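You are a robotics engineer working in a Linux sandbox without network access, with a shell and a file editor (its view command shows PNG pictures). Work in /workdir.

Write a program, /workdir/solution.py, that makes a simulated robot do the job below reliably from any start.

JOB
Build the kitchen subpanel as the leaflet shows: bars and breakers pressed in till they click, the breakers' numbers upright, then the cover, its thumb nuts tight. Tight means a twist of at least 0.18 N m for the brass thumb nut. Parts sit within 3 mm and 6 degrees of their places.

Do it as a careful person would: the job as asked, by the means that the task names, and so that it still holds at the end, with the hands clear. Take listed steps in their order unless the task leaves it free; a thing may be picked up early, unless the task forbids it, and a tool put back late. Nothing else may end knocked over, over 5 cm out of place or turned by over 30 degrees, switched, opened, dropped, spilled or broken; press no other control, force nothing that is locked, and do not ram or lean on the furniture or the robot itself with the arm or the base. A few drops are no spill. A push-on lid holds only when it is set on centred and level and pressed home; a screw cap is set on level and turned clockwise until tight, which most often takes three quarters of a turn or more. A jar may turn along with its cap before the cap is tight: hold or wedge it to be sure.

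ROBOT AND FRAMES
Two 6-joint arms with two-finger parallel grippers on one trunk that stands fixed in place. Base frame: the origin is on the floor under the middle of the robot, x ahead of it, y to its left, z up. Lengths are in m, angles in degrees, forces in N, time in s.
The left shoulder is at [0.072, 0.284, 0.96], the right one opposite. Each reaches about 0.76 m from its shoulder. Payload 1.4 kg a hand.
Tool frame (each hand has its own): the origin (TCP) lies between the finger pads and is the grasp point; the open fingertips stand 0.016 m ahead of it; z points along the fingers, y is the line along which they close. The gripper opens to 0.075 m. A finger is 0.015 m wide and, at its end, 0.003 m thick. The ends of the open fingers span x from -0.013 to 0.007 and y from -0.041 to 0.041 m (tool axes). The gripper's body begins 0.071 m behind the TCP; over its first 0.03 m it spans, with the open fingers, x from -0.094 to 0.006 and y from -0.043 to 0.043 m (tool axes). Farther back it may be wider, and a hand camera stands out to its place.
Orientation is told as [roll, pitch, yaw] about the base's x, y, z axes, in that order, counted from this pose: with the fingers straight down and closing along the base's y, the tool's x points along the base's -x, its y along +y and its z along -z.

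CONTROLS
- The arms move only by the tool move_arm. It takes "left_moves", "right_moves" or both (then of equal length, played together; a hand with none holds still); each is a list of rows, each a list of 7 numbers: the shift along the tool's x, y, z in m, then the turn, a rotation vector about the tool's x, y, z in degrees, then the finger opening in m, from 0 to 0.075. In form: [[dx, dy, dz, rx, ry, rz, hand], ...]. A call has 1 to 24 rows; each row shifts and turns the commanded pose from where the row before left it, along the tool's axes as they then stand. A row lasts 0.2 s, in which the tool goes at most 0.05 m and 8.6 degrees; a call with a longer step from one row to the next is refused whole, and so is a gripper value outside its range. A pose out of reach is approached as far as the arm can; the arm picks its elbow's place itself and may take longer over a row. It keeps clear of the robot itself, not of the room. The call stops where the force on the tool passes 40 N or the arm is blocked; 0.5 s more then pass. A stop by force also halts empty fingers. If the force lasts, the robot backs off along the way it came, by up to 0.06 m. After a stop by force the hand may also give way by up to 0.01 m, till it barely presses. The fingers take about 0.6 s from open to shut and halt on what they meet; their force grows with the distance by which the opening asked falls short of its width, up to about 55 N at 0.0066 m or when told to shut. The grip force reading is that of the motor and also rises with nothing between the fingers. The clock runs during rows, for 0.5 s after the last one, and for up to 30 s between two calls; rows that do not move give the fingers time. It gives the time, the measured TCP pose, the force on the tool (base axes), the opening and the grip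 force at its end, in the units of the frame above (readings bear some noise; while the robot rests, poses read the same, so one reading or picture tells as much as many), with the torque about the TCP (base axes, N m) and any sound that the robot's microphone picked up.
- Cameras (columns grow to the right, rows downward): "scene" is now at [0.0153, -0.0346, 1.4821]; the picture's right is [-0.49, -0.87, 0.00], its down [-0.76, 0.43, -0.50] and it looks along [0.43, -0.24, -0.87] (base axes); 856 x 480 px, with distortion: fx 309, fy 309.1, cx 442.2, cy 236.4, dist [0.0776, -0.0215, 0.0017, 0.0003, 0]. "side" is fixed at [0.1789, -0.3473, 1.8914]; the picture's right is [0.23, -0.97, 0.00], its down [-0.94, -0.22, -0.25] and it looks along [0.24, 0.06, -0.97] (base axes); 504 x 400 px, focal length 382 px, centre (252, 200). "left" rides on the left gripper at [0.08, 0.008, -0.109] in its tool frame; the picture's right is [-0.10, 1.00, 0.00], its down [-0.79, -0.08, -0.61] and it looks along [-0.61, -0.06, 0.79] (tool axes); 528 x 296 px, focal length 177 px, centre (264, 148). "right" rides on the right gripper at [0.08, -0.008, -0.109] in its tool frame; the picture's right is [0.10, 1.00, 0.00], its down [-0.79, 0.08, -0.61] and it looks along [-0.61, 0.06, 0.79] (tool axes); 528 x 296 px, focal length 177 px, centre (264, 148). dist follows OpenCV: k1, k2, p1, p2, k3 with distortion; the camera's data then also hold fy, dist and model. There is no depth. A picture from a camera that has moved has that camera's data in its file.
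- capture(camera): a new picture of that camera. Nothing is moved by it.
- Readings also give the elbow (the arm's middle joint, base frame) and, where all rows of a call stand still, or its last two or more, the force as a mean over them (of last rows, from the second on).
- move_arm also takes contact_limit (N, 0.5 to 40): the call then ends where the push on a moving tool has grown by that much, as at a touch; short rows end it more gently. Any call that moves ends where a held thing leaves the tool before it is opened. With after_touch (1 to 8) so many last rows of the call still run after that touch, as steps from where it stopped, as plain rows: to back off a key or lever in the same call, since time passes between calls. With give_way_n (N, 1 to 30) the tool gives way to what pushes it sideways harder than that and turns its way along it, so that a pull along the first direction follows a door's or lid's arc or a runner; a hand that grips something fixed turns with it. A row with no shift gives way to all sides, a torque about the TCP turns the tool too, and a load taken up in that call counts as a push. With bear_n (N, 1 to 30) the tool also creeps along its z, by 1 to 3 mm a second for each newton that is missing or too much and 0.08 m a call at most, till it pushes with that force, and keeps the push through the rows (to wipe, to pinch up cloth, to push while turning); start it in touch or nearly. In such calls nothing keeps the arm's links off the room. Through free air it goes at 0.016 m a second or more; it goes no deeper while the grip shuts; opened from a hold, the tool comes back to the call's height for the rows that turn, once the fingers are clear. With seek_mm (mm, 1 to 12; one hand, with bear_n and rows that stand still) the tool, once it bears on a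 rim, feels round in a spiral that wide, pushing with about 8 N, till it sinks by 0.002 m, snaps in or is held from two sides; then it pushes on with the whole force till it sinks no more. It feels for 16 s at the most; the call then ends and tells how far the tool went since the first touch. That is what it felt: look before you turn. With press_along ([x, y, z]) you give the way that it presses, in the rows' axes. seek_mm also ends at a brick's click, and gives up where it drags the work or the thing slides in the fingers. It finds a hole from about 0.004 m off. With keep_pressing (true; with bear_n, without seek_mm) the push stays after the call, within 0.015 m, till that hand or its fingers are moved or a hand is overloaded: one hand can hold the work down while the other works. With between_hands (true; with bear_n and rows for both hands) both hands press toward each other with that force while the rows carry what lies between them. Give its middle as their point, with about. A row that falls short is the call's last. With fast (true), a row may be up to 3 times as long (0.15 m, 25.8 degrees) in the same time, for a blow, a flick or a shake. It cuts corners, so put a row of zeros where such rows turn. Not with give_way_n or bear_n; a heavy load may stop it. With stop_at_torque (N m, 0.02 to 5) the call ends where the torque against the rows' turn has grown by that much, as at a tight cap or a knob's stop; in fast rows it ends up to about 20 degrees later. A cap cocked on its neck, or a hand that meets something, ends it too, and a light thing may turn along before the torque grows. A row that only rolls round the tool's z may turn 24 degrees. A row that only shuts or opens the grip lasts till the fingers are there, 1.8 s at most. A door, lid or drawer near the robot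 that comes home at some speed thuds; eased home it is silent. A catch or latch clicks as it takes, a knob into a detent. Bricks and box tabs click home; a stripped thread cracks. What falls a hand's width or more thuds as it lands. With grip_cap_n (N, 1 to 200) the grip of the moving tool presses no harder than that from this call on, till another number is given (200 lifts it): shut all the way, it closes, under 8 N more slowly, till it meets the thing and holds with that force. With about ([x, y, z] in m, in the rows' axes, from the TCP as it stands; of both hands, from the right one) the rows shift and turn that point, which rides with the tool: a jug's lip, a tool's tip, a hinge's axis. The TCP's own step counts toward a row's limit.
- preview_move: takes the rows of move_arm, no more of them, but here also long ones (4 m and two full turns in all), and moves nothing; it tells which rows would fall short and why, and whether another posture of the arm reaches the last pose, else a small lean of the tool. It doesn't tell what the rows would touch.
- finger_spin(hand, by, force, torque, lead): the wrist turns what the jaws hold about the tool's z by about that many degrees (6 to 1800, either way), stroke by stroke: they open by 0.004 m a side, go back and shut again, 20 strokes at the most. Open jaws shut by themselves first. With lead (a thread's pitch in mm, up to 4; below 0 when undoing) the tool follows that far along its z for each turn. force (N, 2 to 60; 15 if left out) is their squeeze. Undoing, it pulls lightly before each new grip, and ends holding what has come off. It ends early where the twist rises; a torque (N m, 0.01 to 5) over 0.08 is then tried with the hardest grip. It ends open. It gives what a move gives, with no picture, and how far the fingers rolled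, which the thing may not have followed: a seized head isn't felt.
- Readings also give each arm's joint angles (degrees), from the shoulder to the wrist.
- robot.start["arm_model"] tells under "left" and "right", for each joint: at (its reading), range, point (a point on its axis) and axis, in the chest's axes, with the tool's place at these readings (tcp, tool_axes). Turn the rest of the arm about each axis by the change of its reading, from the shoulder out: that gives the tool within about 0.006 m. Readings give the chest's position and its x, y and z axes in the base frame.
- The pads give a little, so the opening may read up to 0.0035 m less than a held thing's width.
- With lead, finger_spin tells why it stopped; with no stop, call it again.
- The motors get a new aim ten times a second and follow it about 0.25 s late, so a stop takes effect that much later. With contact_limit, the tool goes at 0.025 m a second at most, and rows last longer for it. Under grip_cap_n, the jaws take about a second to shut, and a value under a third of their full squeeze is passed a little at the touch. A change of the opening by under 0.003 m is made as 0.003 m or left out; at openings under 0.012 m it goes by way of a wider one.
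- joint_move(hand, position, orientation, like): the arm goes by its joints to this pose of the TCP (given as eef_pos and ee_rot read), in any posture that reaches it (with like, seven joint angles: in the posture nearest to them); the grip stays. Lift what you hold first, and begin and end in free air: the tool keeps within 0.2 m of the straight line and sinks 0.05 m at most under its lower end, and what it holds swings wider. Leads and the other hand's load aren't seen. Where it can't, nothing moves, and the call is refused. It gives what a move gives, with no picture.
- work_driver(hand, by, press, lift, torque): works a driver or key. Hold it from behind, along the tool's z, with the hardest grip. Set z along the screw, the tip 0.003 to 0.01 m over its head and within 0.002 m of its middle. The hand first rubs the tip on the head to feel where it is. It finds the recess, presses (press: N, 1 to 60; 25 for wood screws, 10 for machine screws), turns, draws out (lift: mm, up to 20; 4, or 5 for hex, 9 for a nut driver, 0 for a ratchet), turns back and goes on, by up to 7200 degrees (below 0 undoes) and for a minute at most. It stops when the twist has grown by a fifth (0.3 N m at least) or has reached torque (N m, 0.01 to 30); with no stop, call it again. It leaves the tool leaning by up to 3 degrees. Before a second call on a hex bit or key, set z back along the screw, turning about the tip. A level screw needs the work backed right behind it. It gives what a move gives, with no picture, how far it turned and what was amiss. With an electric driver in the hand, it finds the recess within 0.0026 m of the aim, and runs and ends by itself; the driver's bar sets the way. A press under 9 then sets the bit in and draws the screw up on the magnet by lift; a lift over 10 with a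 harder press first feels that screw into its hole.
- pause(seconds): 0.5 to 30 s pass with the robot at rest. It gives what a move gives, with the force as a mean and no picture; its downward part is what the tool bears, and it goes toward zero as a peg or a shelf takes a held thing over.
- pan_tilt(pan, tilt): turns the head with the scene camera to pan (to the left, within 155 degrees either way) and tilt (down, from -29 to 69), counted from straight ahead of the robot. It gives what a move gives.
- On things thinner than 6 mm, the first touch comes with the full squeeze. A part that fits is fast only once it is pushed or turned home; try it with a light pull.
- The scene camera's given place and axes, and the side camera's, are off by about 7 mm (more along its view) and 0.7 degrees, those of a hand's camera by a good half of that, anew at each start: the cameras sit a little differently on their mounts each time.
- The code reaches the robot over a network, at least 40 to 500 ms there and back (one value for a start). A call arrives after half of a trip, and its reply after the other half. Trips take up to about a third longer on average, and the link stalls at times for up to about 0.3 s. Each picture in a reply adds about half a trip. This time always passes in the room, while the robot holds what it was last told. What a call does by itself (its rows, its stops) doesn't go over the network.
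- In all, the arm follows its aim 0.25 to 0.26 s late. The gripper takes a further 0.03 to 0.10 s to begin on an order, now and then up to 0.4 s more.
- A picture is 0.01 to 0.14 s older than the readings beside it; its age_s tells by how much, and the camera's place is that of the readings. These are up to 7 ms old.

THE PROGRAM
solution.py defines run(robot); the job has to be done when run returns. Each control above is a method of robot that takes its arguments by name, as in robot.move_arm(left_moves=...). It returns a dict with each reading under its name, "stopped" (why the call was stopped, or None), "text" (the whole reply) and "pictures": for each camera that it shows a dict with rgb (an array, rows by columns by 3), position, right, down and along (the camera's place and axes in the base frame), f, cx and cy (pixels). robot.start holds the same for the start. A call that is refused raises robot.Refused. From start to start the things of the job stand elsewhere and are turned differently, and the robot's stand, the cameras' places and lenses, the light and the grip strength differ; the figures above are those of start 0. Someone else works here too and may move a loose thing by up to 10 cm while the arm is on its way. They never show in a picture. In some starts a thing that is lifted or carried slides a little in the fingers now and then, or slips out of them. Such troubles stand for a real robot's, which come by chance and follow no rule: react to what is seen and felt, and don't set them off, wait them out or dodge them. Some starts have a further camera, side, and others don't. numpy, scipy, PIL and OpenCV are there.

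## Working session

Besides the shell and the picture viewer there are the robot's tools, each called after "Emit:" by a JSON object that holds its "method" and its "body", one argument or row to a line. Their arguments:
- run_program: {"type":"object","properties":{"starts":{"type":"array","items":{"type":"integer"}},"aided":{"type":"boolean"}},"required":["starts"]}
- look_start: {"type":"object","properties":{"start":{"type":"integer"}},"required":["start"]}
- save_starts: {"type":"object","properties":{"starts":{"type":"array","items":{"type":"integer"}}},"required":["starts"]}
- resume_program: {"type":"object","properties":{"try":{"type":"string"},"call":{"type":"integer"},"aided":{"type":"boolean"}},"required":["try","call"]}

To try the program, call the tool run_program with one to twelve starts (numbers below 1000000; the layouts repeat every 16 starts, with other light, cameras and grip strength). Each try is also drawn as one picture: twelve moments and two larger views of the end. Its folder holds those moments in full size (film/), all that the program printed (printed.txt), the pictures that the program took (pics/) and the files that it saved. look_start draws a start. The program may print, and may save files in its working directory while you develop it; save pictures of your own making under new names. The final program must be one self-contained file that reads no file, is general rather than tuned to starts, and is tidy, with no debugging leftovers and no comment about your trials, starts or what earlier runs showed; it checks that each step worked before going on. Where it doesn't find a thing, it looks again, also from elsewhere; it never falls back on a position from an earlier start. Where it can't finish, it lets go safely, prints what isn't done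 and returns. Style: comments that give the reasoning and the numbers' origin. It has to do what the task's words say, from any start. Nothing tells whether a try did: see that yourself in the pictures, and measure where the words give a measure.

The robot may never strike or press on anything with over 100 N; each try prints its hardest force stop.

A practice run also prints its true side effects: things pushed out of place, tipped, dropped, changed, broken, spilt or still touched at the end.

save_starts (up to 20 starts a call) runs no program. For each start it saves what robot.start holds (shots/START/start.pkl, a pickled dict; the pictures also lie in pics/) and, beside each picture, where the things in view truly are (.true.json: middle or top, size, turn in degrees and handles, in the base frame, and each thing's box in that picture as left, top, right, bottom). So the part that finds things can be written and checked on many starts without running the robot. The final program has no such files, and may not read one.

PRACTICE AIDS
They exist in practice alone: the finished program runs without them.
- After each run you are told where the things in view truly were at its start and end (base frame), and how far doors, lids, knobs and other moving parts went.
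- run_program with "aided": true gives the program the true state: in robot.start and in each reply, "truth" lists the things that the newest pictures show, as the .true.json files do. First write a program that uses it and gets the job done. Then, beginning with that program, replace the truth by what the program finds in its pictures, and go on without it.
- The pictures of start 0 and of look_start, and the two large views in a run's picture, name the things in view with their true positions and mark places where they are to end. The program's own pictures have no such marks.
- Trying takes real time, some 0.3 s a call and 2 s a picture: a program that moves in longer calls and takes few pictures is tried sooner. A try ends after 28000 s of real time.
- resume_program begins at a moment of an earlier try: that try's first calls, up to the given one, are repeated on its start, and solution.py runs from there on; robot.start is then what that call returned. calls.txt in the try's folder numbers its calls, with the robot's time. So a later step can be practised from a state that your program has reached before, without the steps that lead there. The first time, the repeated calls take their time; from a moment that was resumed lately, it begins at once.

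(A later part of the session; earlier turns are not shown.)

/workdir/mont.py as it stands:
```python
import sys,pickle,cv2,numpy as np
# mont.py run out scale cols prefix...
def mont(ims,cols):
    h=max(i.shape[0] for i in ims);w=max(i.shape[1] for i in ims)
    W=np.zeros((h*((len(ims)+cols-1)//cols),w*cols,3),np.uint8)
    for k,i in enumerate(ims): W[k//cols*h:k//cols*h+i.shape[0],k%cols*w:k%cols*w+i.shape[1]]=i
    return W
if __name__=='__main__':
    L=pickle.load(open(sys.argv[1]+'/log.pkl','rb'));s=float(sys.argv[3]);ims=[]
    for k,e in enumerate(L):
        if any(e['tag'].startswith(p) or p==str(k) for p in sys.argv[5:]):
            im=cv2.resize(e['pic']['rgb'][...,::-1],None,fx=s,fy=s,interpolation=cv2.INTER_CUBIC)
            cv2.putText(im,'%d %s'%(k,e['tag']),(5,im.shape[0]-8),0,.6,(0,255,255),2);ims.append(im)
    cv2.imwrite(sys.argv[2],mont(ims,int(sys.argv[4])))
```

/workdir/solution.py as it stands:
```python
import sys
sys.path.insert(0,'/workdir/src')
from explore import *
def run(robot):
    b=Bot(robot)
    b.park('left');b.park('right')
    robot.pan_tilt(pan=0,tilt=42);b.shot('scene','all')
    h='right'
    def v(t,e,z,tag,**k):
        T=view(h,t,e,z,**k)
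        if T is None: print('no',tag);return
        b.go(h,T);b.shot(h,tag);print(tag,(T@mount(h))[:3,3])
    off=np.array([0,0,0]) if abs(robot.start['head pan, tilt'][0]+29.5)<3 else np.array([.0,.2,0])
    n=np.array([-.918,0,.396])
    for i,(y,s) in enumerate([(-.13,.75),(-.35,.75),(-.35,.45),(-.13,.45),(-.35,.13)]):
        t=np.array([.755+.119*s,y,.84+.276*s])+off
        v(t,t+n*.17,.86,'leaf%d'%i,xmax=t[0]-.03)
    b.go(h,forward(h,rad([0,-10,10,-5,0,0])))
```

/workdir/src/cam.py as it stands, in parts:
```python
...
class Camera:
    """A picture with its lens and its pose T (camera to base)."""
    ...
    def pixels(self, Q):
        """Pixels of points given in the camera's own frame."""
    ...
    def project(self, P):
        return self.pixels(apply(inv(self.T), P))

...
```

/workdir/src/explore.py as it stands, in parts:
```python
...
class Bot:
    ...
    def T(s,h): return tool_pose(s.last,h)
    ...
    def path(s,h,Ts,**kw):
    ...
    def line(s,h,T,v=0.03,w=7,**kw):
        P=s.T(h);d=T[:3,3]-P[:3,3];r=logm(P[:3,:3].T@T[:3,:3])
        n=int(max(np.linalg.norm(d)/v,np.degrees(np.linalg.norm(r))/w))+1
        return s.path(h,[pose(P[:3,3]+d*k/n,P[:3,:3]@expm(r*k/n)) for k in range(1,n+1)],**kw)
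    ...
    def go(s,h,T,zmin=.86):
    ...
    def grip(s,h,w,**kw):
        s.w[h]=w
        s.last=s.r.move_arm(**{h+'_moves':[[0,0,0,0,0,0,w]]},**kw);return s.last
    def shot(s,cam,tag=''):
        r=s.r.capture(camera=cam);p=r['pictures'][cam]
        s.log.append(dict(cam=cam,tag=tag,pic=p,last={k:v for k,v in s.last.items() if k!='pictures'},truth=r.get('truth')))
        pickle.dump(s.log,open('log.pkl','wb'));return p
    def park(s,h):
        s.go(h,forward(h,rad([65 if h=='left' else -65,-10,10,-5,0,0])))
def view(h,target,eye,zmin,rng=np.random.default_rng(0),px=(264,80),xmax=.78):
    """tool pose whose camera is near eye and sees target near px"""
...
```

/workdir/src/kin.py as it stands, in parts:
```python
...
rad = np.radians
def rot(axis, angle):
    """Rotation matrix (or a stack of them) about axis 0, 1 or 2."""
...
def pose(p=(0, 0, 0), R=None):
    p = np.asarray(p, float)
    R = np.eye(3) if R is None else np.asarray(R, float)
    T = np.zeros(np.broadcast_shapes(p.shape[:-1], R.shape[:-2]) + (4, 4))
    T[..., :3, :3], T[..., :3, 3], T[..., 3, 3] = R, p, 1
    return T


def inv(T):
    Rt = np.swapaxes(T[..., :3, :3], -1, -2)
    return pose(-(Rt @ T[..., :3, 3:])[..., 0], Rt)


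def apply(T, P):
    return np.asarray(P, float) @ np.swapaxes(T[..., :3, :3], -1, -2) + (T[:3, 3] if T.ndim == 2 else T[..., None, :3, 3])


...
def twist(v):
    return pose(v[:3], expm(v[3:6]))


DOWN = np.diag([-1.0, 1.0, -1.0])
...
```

Emit:
{"method": "run_program", "body": {
  "starts": [0,15]
}}

```text
start 0: the program ran to its end; ended at 44 s after 23 calls; force stops 0; side effects: none; picture: runs/005_start0/film.png
truly, at the start (base frame, m): grey subpanel cover middle [0.526, 0.125, 0.74], turned 6.0 degrees; red breaker middle [0.5, -0.372, 0.764], turned 105.0 degrees; blue breaker middle [0.447, -0.464, 0.764], turned -73.0 degrees; white breaker middle [0.373, -0.651, 0.742], turned -12.0 degrees; wide green breaker middle [0.569, -0.47, 0.755], turned 85.0 degrees; red breaker middle [0.338, -0.259, 0.742], turned 161.0 degrees; red breaker middle [0.46, -0.553, 0.764], turned -22.0 degrees; blue breaker middle [0.377, -0.571, 0.764], turned -86.0 degrees; white breaker middle [0.697, -0.538, 0.742], turned -59.0 degrees; blue breaker middle [0.58, -0.593, 0.742], turned 129.0 degrees; short neutral bar middle [0.549, -0.029, 0.737], turned 3.0 degrees; short neutral bar middle [0.423, -0.206, 0.742], turned -86.0 degrees; long brass ground bar middle [0.358, -0.111, 0.737], turned -171.0 degrees; brass thumb nut middle [0.416, -0.062, 0.738], turned -89.0 degrees; brass thumb nut middle [0.362, -0.027, 0.738], turned 17.0 degrees; brass thumb nut middle [0.693, -0.303, 0.738], turned -153.0 degrees
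truly, at the end (base frame, m): grey subpanel cover middle [0.526, 0.125, 0.74], turned 6.0 degrees; red breaker middle [0.5, -0.372, 0.764], turned 105.0 degrees; blue breaker middle [0.447, -0.464, 0.764], turned -73.0 degrees; white breaker middle [0.373, -0.651, 0.742], turned -12.0 degrees; wide green breaker middle [0.569, -0.47, 0.755], turned 85.0 degrees; red breaker middle [0.338, -0.259, 0.742], turned 161.0 degrees; red breaker middle [0.46, -0.553, 0.764], turned -22.0 degrees; blue breaker middle [0.377, -0.571, 0.764], turned -86.0 degrees; white breaker middle [0.697, -0.538, 0.742], turned -59.0 degrees; blue breaker middle [0.58, -0.593, 0.742], turned 129.0 degrees; short neutral bar middle [0.549, -0.029, 0.737], turned 3.0 degrees; short neutral bar middle [0.423, -0.206, 0.742], turned -86.0 degrees; long brass ground bar middle [0.358, -0.111, 0.737], turned -171.0 degrees; brass thumb nut middle [0.416, -0.062, 0.738], turned -89.0 degrees; brass thumb nut middle [0.362, -0.027, 0.738], turned 17.0 degrees; brass thumb nut middle [0.693, -0.303, 0.738], turned -153.0 degrees
leaf0 [ 0.6709 -0.1195  1.1136]
leaf1 [ 0.6743 -0.3545  1.1143]
leaf2 [ 0.6382 -0.3454  1.0357]
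leaf3 [ 0.6335 -0.1253  1.034 ]
leaf4 [ 0.5835 -0.3531  0.9429]

start 15: the program ran to its end; ended at 49 s after 26 calls; force stops 0; side effects: none; picture: runs/005_start15/film.png
truly, at the start (base frame, m): grey subpanel cover middle [0.582, 0.294, 0.74], turned 8.0 degrees; red breaker middle [0.704, -0.425, 0.742], turned 110.0 degrees; blue breaker middle [0.48, -0.352, 0.742], turned -61.0 degrees; white breaker middle [0.539, -0.223, 0.742], turned 109.0 degrees; wide green breaker middle [0.668, -0.215, 0.755], turned -157.0 degrees; red breaker middle [0.383, -0.177, 0.742], turned -5.0 degrees; red breaker middle [0.582, -0.346, 0.742], turned 171.0 degrees; blue breaker middle [0.368, -0.284, 0.742], turned -3.0 degrees; white breaker middle [0.392, -0.483, 0.742], turned 49.0 degrees; blue breaker middle [0.686, -0.322, 0.742], turned 176.0 degrees; short neutral bar middle [0.413, 0.103, 0.742], turned -87.0 degrees; short neutral bar middle [0.426, 0.017, 0.742], turned -91.0 degrees; long brass ground bar middle [0.332, -0.037, 0.737], turned 85.0 degrees; brass thumb nut middle [0.368, 0.131, 0.738], turned -152.0 degrees; brass thumb nut middle [0.339, 0.186, 0.738], turned -59.0 degrees; brass thumb nut middle [0.391, -0.058, 0.738], turned -131.0 degrees
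truly, at the end (base frame, m): grey subpanel cover middle [0.582, 0.294, 0.74], turned 8.0 degrees; red breaker middle [0.704, -0.425, 0.742], turned 110.0 degrees; blue breaker middle [0.48, -0.352, 0.742], turned -61.0 degrees; white breaker middle [0.539, -0.223, 0.742], turned 109.0 degrees; wide green breaker middle [0.668, -0.215, 0.755], turned -157.0 degrees; red breaker middle [0.383, -0.177, 0.742], turned -5.0 degrees; red breaker middle [0.582, -0.346, 0.742], turned 171.0 degrees; blue breaker middle [0.368, -0.284, 0.742], turned -3.0 degrees; white breaker middle [0.392, -0.483, 0.742], turned 49.0 degrees; blue breaker middle [0.686, -0.322, 0.742], turned 176.0 degrees; short neutral bar middle [0.413, 0.103, 0.742], turned -87.0 degrees; short neutral bar middle [0.426, 0.017, 0.742], turned -91.0 degrees; long brass ground bar middle [0.332, -0.037, 0.737], turned 85.0 degrees; brass thumb nut middle [0.368, 0.131, 0.738], turned -152.0 degrees; brass thumb nut middle [0.339, 0.186, 0.738], turned -59.0 degrees; brass thumb nut middle [0.391, -0.058, 0.738], turned -131.0 degrees
leaf0 [0.6088 0.0832 1.086 ]
leaf1 [ 0.6702 -0.1395  1.1092]
leaf2 [ 0.6397 -0.1508  1.0327]
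leaf3 [0.6214 0.0711 1.0332]
leaf4 [ 0.5805 -0.1547  0.933 ]
```

```bash
cd /workdir; python3 - <<'E'
import pickle,cv2,sys
sys.path.insert(0,'src')
from cam import *
from mont import mont
ims=[]
L=pickle.load(open('runs/005_start0/log.pkl','rb'));L2=pickle.load(open('runs/005_start15/log.pkl','rb'))
def rect(e,y,s,off=0):
    c=Camera(e['pic']);o=np.array([.755+.119*s,y+off,.84+.276*s])
    u,v=np.meshgrid(np.linspace(-.14,.14,840),np.linspace(-.06,.06,360))
    P=o+u[...,None]*np.array([0,-1,0])-v[...,None]*np.array([.396,0,.918])
    m=c.project(P).astype('float32')
    return cv2.remap(c.rgb[...,::-1],m[...,0],m[...,1],cv2.INTER_CUBIC)
for k,(y,s) in zip([1,2,4,3,5],[(-.13,.75),(-.35,.75),(-.13,.45),(-.35,.45),(-.35,.13)]): ims.append(rect(L[k],y,s))
ims.append(rect(L2[5],-.35,.13,.2))
cv2.imwrite('v/a.png',mont(ims,2))
E
```

```text
(no output)
```

View /workdir/v/a.png

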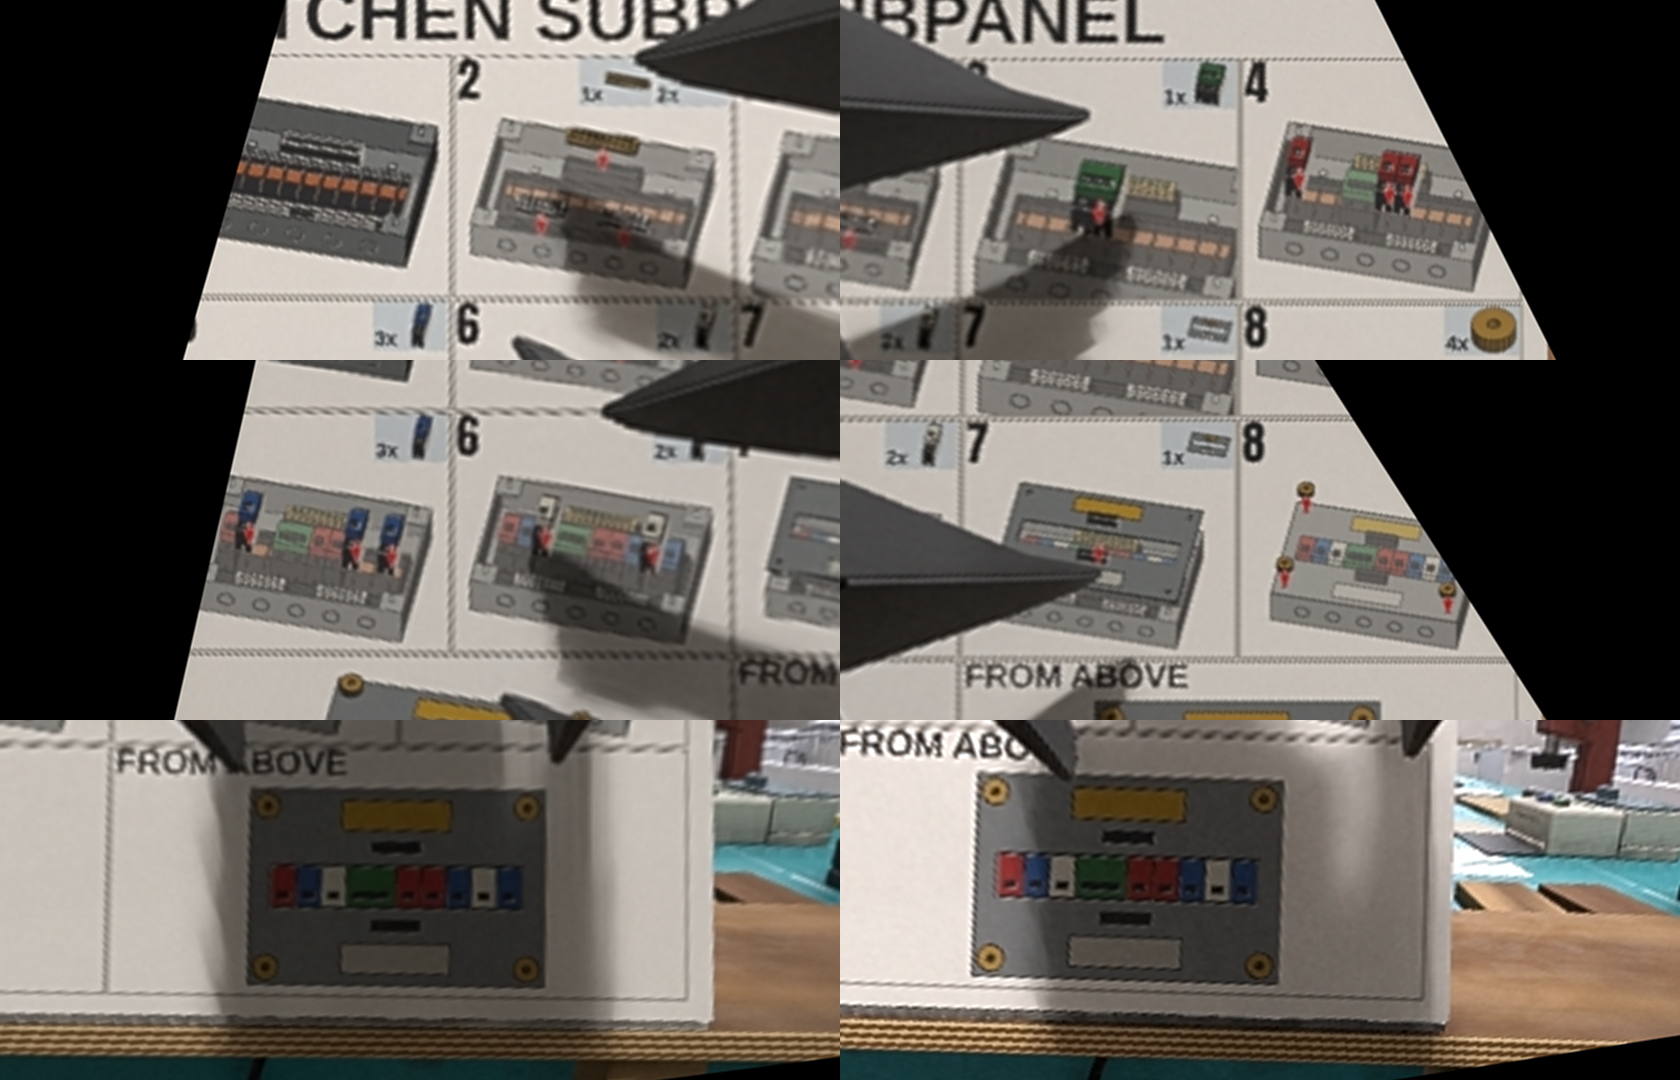

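```bash
cd /workdir; cat > zoom.py <<'E'
import sys,pickle,cv2,numpy as np
from mont import mont
def zoom(rgb,l,t,r,b,s,g=.55,grid=20):
    im=cv2.resize(rgb[t:b,l:r,::-1],None,fx=s,fy=s,interpolation=cv2.INTER_CUBIC)
    im=(255*(im/255.)**g).astype('uint8')
    if grid:
      for x in range((l+grid-1)//grid*grid,r,grid):
        X=int((x-l+.5)*s);cv2.line(im,(X,0),(X,8),(0,255,255));cv2.putText(im,str(x),(X-12,20),0,.4,(0,255,255))
      for y in range((t+grid-1)//grid*grid,b,grid):
        Y=int((y-t+.5)*s);cv2.line(im,(0,Y),(8,Y),(0,255,255));cv2.putText(im,str(y),(10,Y+4),0,.4,(0,255,255))
    return im
if __name__=='__main__':
    L=pickle.load(open(sys.argv[1]+'/log.pkl','rb'));s=float(sys.argv[2]);ims=[]
    for a in sys.argv[4:]:
        k,l,t,r,b=map(int,a.split(','));ims.append(zoom(L[k]['pic']['rgb'],l,t,r,b,s))
    cv2.imwrite('v/a.png',mont(ims,int(sys.argv[3])))
E
python3 zoom.py runs/004_start0 4 1 2,80,0,500,140 3,10,0,430,170 
```

```text
(no output)
```

View /workdir/v/a.png

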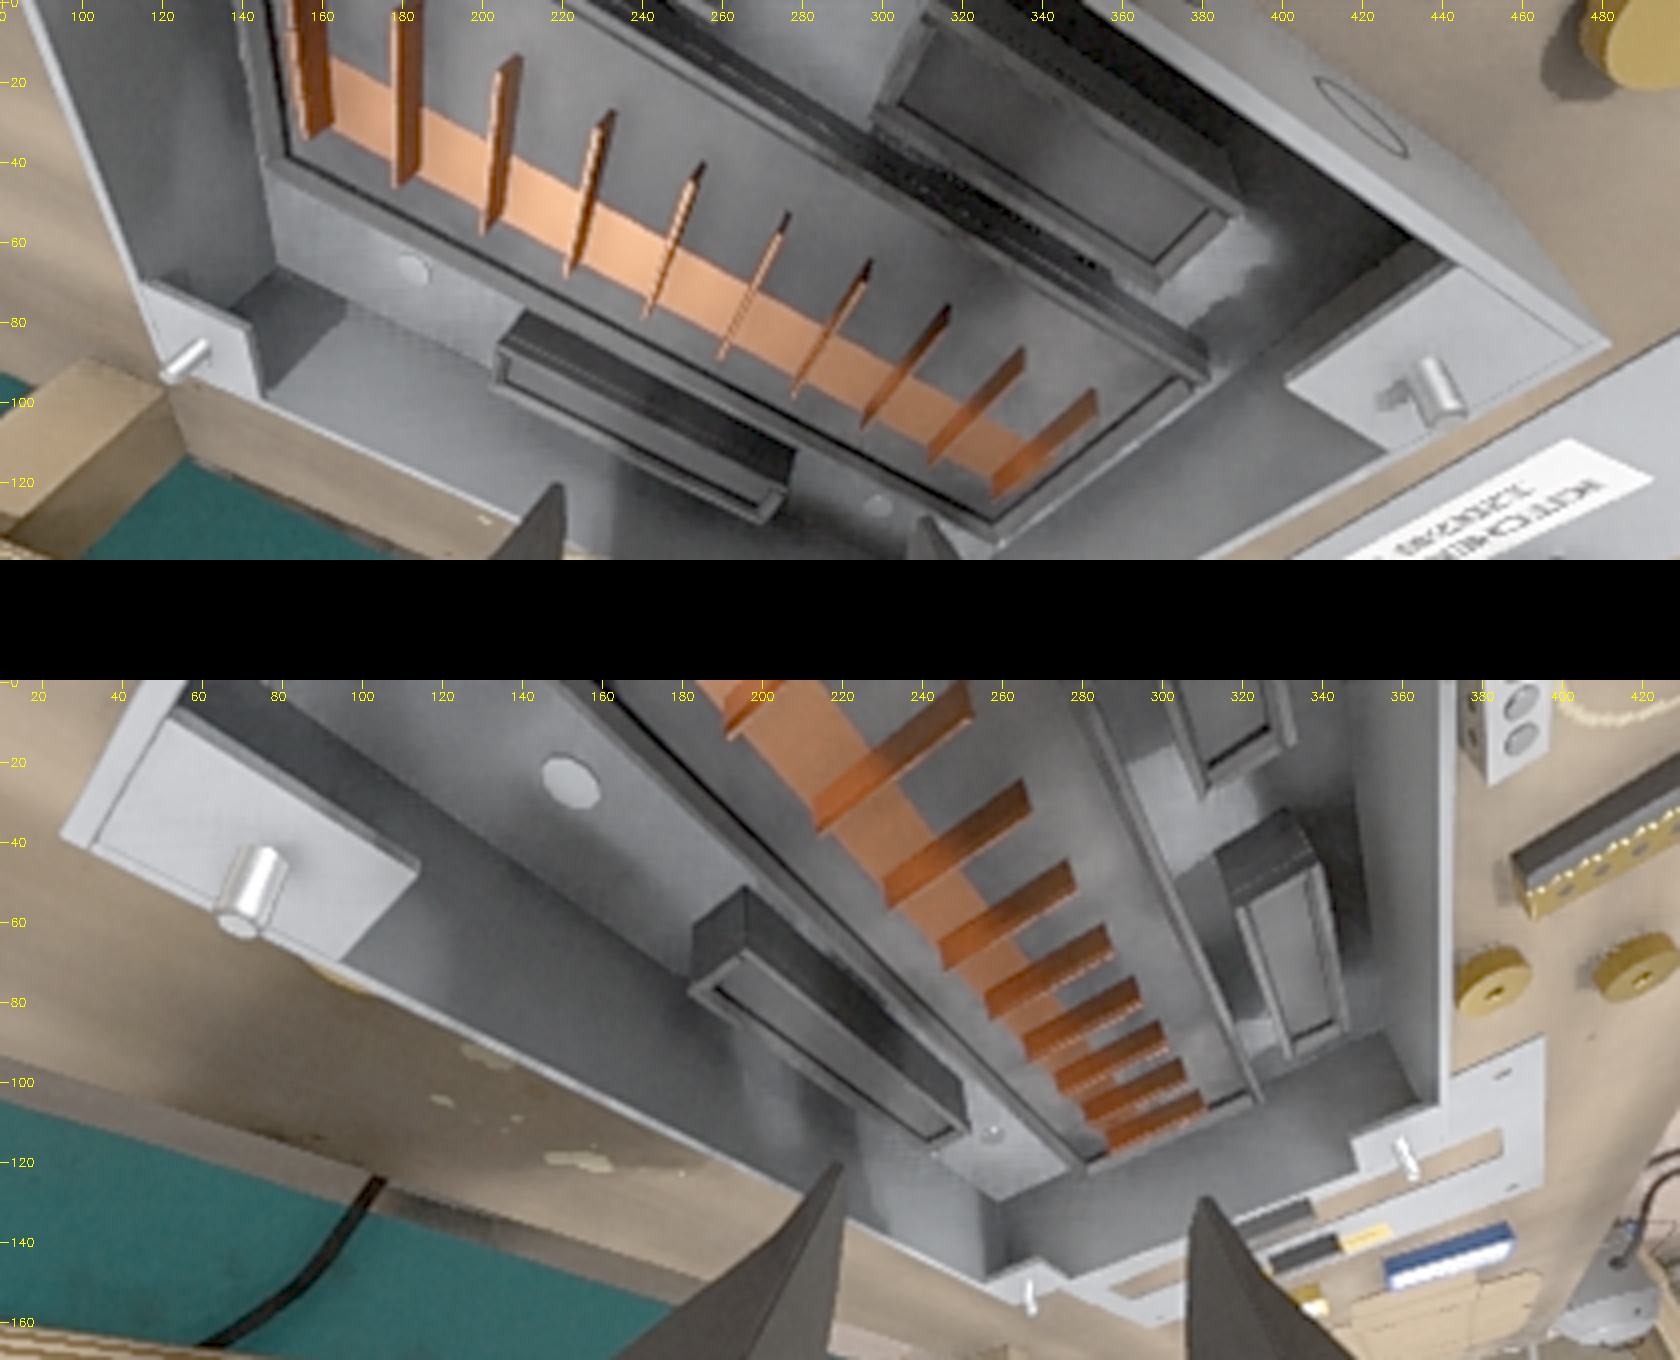

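```bash
cd /workdir; for d in runs/004_start0 runs/005_start0 runs/005_start15; do stat -c '%y %n' $d/solution.py $d/log.pkl $d/film.png; done
cat > ba0.py <<'E'
import sys,pickle
sys.path.insert(0,'src')
from cam import *
from scipy.optimize import least_squares
np.set_printoptions(precision=4,suppress=True,linewidth=150)
L=pickle.load(open('runs/004_start0/log.pkl','rb'))
P0=dict(H=.05,tx=.07,ty=.12,sx=.085,sy=.135,sh=.062,rx=.041,rxn=-.041,ry=.131,rz=.012,fx0=.055,fx1=.075,fy=.053,pz=.02,nx0=-.075,nx1=-.055,ny0=.012,ny1=.088,pitch=.0255,bx0=-.02,bx1=.02,bz=.022,fl=.003,wx=.097,wy=.147,scx=.07,scy=.09)
def obs(p):
    g=type('g',(),p)
    A=[((-.1,.15,g.H),1611,343),((-g.tx,g.ty,g.H),1286,384),((-g.sx,g.sy,g.sh),1447,408),((-g.sx,g.sy,g.H),1427,369),((g.tx,-g.ty,g.H),247,331),((g.sx,-g.sy,g.sh),171,373),((g.sx,-g.sy,g.H),200,347),
    ((g.rx,-g.ry,g.rz),268,165),((g.rx,g.ry,g.rz),997,546),((g.rxn,g.ry,g.rz),1212,380),((g.fx0,-g.fy,g.pz),499,350),((g.fx1,-g.fy,g.pz),492,384),((g.fx1,g.fy,g.pz),762,526),((g.fx0,g.fy,g.pz),785,490),
    ((g.nx1,g.ny0,g.pz),873,122),((g.nx1,g.ny1,g.pz),1155,290),((g.nx0,g.ny1,g.pz),1243,216),((g.nx0,g.ny0,g.pz),935,20),((g.wx,-g.wy,g.fl),277,267),((g.scx,-g.scy,g.fl),414,268),((g.scx,g.scy,g.fl),878,505)]
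    for k,(u,v) in zip(range(9,-1,-1),[(310,137),(399,186),(485,233),(567,277),(646,318),(721,358),(794,396),(864,430),(930,464),(995,498)]): A.append(((g.bx1,(4.5-k)*g.pitch,g.bz),u,v))
    for k,(u,v) in zip(range(7,-1,-1),[(501,72),(599,127),(691,179),(779,230),(863,279),(945,322),(1023,366),(1097,409)]): A.append(((g.bx0,(4.5-k)*g.pitch,g.bz),u,v))
    B=[((.1,-.15,g.H),60,834),((g.tx,-g.ty,g.H),419,872),((g.sx,-g.sy,g.sh),240,921),((g.sx,-g.sy,g.H),262,862),((g.fx1,-g.fy,g.pz),686,990),((g.fx0,-g.fy,g.pz),745,950),((g.fx0,g.fy,g.pz),972,1128),((g.fx1,g.fy,g.pz),932,1152),
    ((g.nx1,g.ny0,g.pz),1232,900),((g.nx0,g.ny0,g.pz),1314,866),((g.nx0,g.ny1,g.pz),1350,1030),((g.nx1,g.ny1,g.pz),1288,1060),((g.nx1,-g.ny0,g.pz),1205,797),((g.nx0,-g.ny0,g.pz),1297,741),((g.rx,g.ry,g.rz),1082,1175),((g.rxn,g.ry,g.rz),1264,1103),((g.wx,g.wy,g.fl),1001,1200),((-g.tx,g.ty,g.H),1352,1142),((-g.sx,g.sy,g.sh),1412,1175),((g.sx,g.sy,g.sh),1031,1310),((g.scx,-g.scy,g.fl),570,783),((g.scx,g.scy,g.fl),992,1134)]
    for k,(u,v) in enumerate([(1112,1152),(1087,1123),(1060,1093),(1027,1060),(988,1019),(943,969),(887,908),(818,832),(729,738)]): B.append(((g.bx1,(4.5-k)*g.pitch,g.bz),u,v))
    for k,(u,v) in enumerate([(1205,1108),(1187,1078),(1166,1043),(1142,1003),(1112,954),(1076,889),(1030,808),(972,716)]): B.append(((g.bx0,(4.5-k)*g.pitch,g.bz),u,v))
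    return [(np.array([a[0] for a in X]),np.array([a[1:] for a in X])/4+o) for X,o in((A,(79.5,-.5)),(B,(9.5,-170.5)))]
cams=[Camera(L[k]['pic']) for k in(2,3)];Tb=pose((.55,-.2,.73))
keys=list(P0)
def res(x):
    p=dict(zip(keys,x[12:]));r=[]
    for i,(X,uv) in enumerate(obs(p)):
        r.append((cams[i].pixels(apply(inv(cams[i].T@twist(x[6*i:6*i+6]))@Tb,X))-uv).ravel())
    return np.r_[np.concatenate(r),(p['fl']-.003)*1e4]
s=least_squares(res,np.r_[np.zeros(12),list(P0.values())],loss='soft_l1')
print({k:round(v*1e3,1) for k,v in zip(keys,s.x[12:].tolist())});print(s.x[:12].reshape(2,6),np.std(s.fun))
E
python3 ba0.py
```

```text
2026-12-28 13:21:24.214485718 +0000 runs/004_start0/solution.py
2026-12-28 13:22:37.252748179 +0000 runs/004_start0/log.pkl
1970-01-01 00:00:00.000000000 +0000 runs/004_start0/film.png
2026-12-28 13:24:17.958251859 +0000 runs/005_start0/solution.py
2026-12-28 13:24:46.132095770 +0000 runs/005_start0/log.pkl
1970-01-01 00:00:00.000000000 +0000 runs/005_start0/film.png
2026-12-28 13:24:16.610935695 +0000 runs/005_start15/solution.py
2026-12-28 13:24:46.922371825 +0000 runs/005_start15/log.pkl
1970-01-01 00:00:00.000000000 +0000 runs/005_start15/film.png
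{'H': 60.4, 'tx': 66.8, 'ty': 117.1, 'sx': 82.5, 'sy': 132.2, 'sh': 74.4, 'rx': 43.5, 'rxn': -42.8, 'ry': 133.3, 'rz': 18.8, 'fx0': 57.7, 'fx1': 78.8, 'fy': 54.0, 'pz': 28.0, 'nx0': -78.2, 'nx1': -56.7, 'ny0': 19.4, 'ny1': 98.0, 'pitch': 25.4, 'bx0': -21.7, 'bx1': 22.2, 'bz': 24.0, 'fl': 3.0, 'wx': 97.2, 'wy': 146.8, 'scx': 68.3, 'scy': 95.0}
[[ 0.0034 -0.0007 -0.0081 -0.0484 -0.001  -0.0029]
 [ 0.0045 -0.0026 -0.0058 -0.0324 -0.0121 -0.0581]] 0.647962110282193
```

```bash
cd /workdir; cat > solution.py <<'E'
import sys
sys.path.insert(0,'/workdir/src')
from explore import *
def run(robot):
    b=Bot(robot)
    b.park('left');b.park('right')
    robot.pan_tilt(pan=0,tilt=52);b.shot('scene','all')
    # right gripper, seen by its own camera and by the left one
    b.go('right',pose((.36,-.08,1.0),DOWN))
    for w in (.075,.05,.025,.012,0.0,.075):
        b.grip('right',w);b.shot('right','own%d'%(w*1000));print(b.last['right_gripper_width'])
    t=np.array([.385,-.08,1.06])
    T=view('left',t,t+(0,.28,0),.9);b.go('left',T);b.shot('left','side')
    b.go('right',pose((.36,-.08,1.0),rot(2,rad(90))@DOWN));b.shot('left','front')
    b.grip('right',0.01);b.shot('left','front shut');b.grip('right',.075)
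    b.go('right',pose((.36,-.08,1.0),rot(2,rad(-70))@DOWN));b.shot('left','back')
    b.park('right')
    h='left'
    def v(t,e,z,tag,**k):
        T=view(h,t,e,z,**k)
        if T is None: print('no',tag);return
        b.go(h,T);b.shot(h,tag)
    c=np.array([.582,.294,.735])
    for i,e in enumerate([(-.03,0,.25),(-.15,0,.15),(-.05,.15,.15)]): v(c,c+e,.80,'cover%d'%i)
    c=np.array([.42,.06,.745])
    for i,e in enumerate([(0,0,.14),(-.1,0,.08),(0,.12,.1)]): v(c,c+e,.80,'bar%d'%i)
    c=np.array([.339,.186,.74])
    for i,e in enumerate([(0,0,.1),(-.1,0,.06)]): v(c,c+e,.755,'nut%d'%i,px=(264,100))
    rng=np.random.default_rng(1)
    for h in ('left','right'):
        if h=='right': b.park('left')
        n=0
        while n<16:
            s=1 if h=='left' else -1
            t=np.array([.56,s*.02,.76])+rng.uniform(-1,1,3)*(.05,.08,0)
            e=t+(rng.uniform(-.18,0.02),s*rng.uniform(-.1,.2),rng.uniform(.1,.25))
            T=view(h,t,e,.82,rng=rng,px=(rng.uniform(200,330),rng.uniform(60,110)),xmax=.73)
            if T is None: continue
            b.go(h,T);b.shot(h,'cal');n+=1
E
```

```text
(no output)
```

Emit:
{"method": "run_program", "body": {
  "starts": [15]
}}

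```text
start 15: the program ran to its end; ended at 270 s after 180 calls; force stops 0; side effects: none; picture: runs/006_start15/film.png
truly, at the start (base frame, m): grey subpanel cover middle [0.582, 0.294, 0.74], turned 8.0 degrees; red breaker middle [0.704, -0.425, 0.742], turned 110.0 degrees; blue breaker middle [0.48, -0.352, 0.742], turned -61.0 degrees; white breaker middle [0.539, -0.223, 0.742], turned 109.0 degrees; wide green breaker middle [0.668, -0.215, 0.755], turned -157.0 degrees; red breaker middle [0.383, -0.177, 0.742], turned -5.0 degrees; red breaker middle [0.582, -0.346, 0.742], turned 171.0 degrees; blue breaker middle [0.368, -0.284, 0.742], turned -3.0 degrees; white breaker middle [0.392, -0.483, 0.742], turned 49.0 degrees; blue breaker middle [0.686, -0.322, 0.742], turned 176.0 degrees; short neutral bar middle [0.413, 0.103, 0.742], turned -87.0 degrees; short neutral bar middle [0.426, 0.017, 0.742], turned -91.0 degrees; long brass ground bar middle [0.332, -0.037, 0.737], turned 85.0 degrees; brass thumb nut middle [0.368, 0.131, 0.738], turned -152.0 degrees; brass thumb nut middle [0.339, 0.186, 0.738], turned -59.0 degrees; brass thumb nut middle [0.391, -0.058, 0.738], turned -131.0 degrees
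truly, at the end (base frame, m): grey subpanel cover middle [0.582, 0.294, 0.74], turned 8.0 degrees; red breaker middle [0.704, -0.425, 0.742], turned 110.0 degrees; blue breaker middle [0.48, -0.352, 0.742], turned -61.0 degrees; white breaker middle [0.539, -0.223, 0.742], turned 109.0 degrees; wide green breaker middle [0.668, -0.215, 0.755], turned -157.0 degrees; red breaker middle [0.383, -0.177, 0.742], turned -5.0 degrees; red breaker middle [0.582, -0.346, 0.742], turned 171.0 degrees; blue breaker middle [0.368, -0.284, 0.742], turned -3.0 degrees; white breaker middle [0.392, -0.483, 0.742], turned 49.0 degrees; blue breaker middle [0.686, -0.322, 0.742], turned 176.0 degrees; short neutral bar middle [0.413, 0.103, 0.742], turned -87.0 degrees; short neutral bar middle [0.426, 0.017, 0.742], turned -91.0 degrees; long brass ground bar middle [0.332, -0.037, 0.737], turned 85.0 degrees; brass thumb nut middle [0.368, 0.131, 0.738], turned -152.0 degrees; brass thumb nut middle [0.339, 0.186, 0.738], turned -59.0 degrees; brass thumb nut middle [0.391, -0.058, 0.738], turned -131.0 degrees
0.075
0.0501
0.0249
0.012
0.0
0.0748
```

```bash
cd /workdir; python3 - <<'E'
import pickle,cv2
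from zoom import zoom,mont
L=pickle.load(open('runs/006_start15/log.pkl','rb'))
print([(k,e['tag']) for k,e in enumerate(L)][:20])
ims=[zoom(L[k]['pic']['rgb'],110,90,410,270,2.7,.5) for k in (1,3,4,5)]
cv2.imwrite('v/a.png',mont(ims,2))
ims=[zoom(L[k]['pic']['rgb'],140,0,400,200,3,.55) for k in (7,8,9,10)]
cv2.imwrite('v/b.png',mont(ims,2))
E
```

```text
[(0, 'all'), (1, 'own75'), (2, 'own50'), (3, 'own25'), (4, 'own12'), (5, 'own0'), (6, 'own75'), (7, 'side'), (8, 'front'), (9, 'front shut'), (10, 'back'), (11, 'cover0'), (12, 'cover1'), (13, 'cover2'), (14, 'bar0'), (15, 'bar1'), (16, 'bar2'), (17, 'nut0'), (18, 'nut1'), (19, 'cal')]
```

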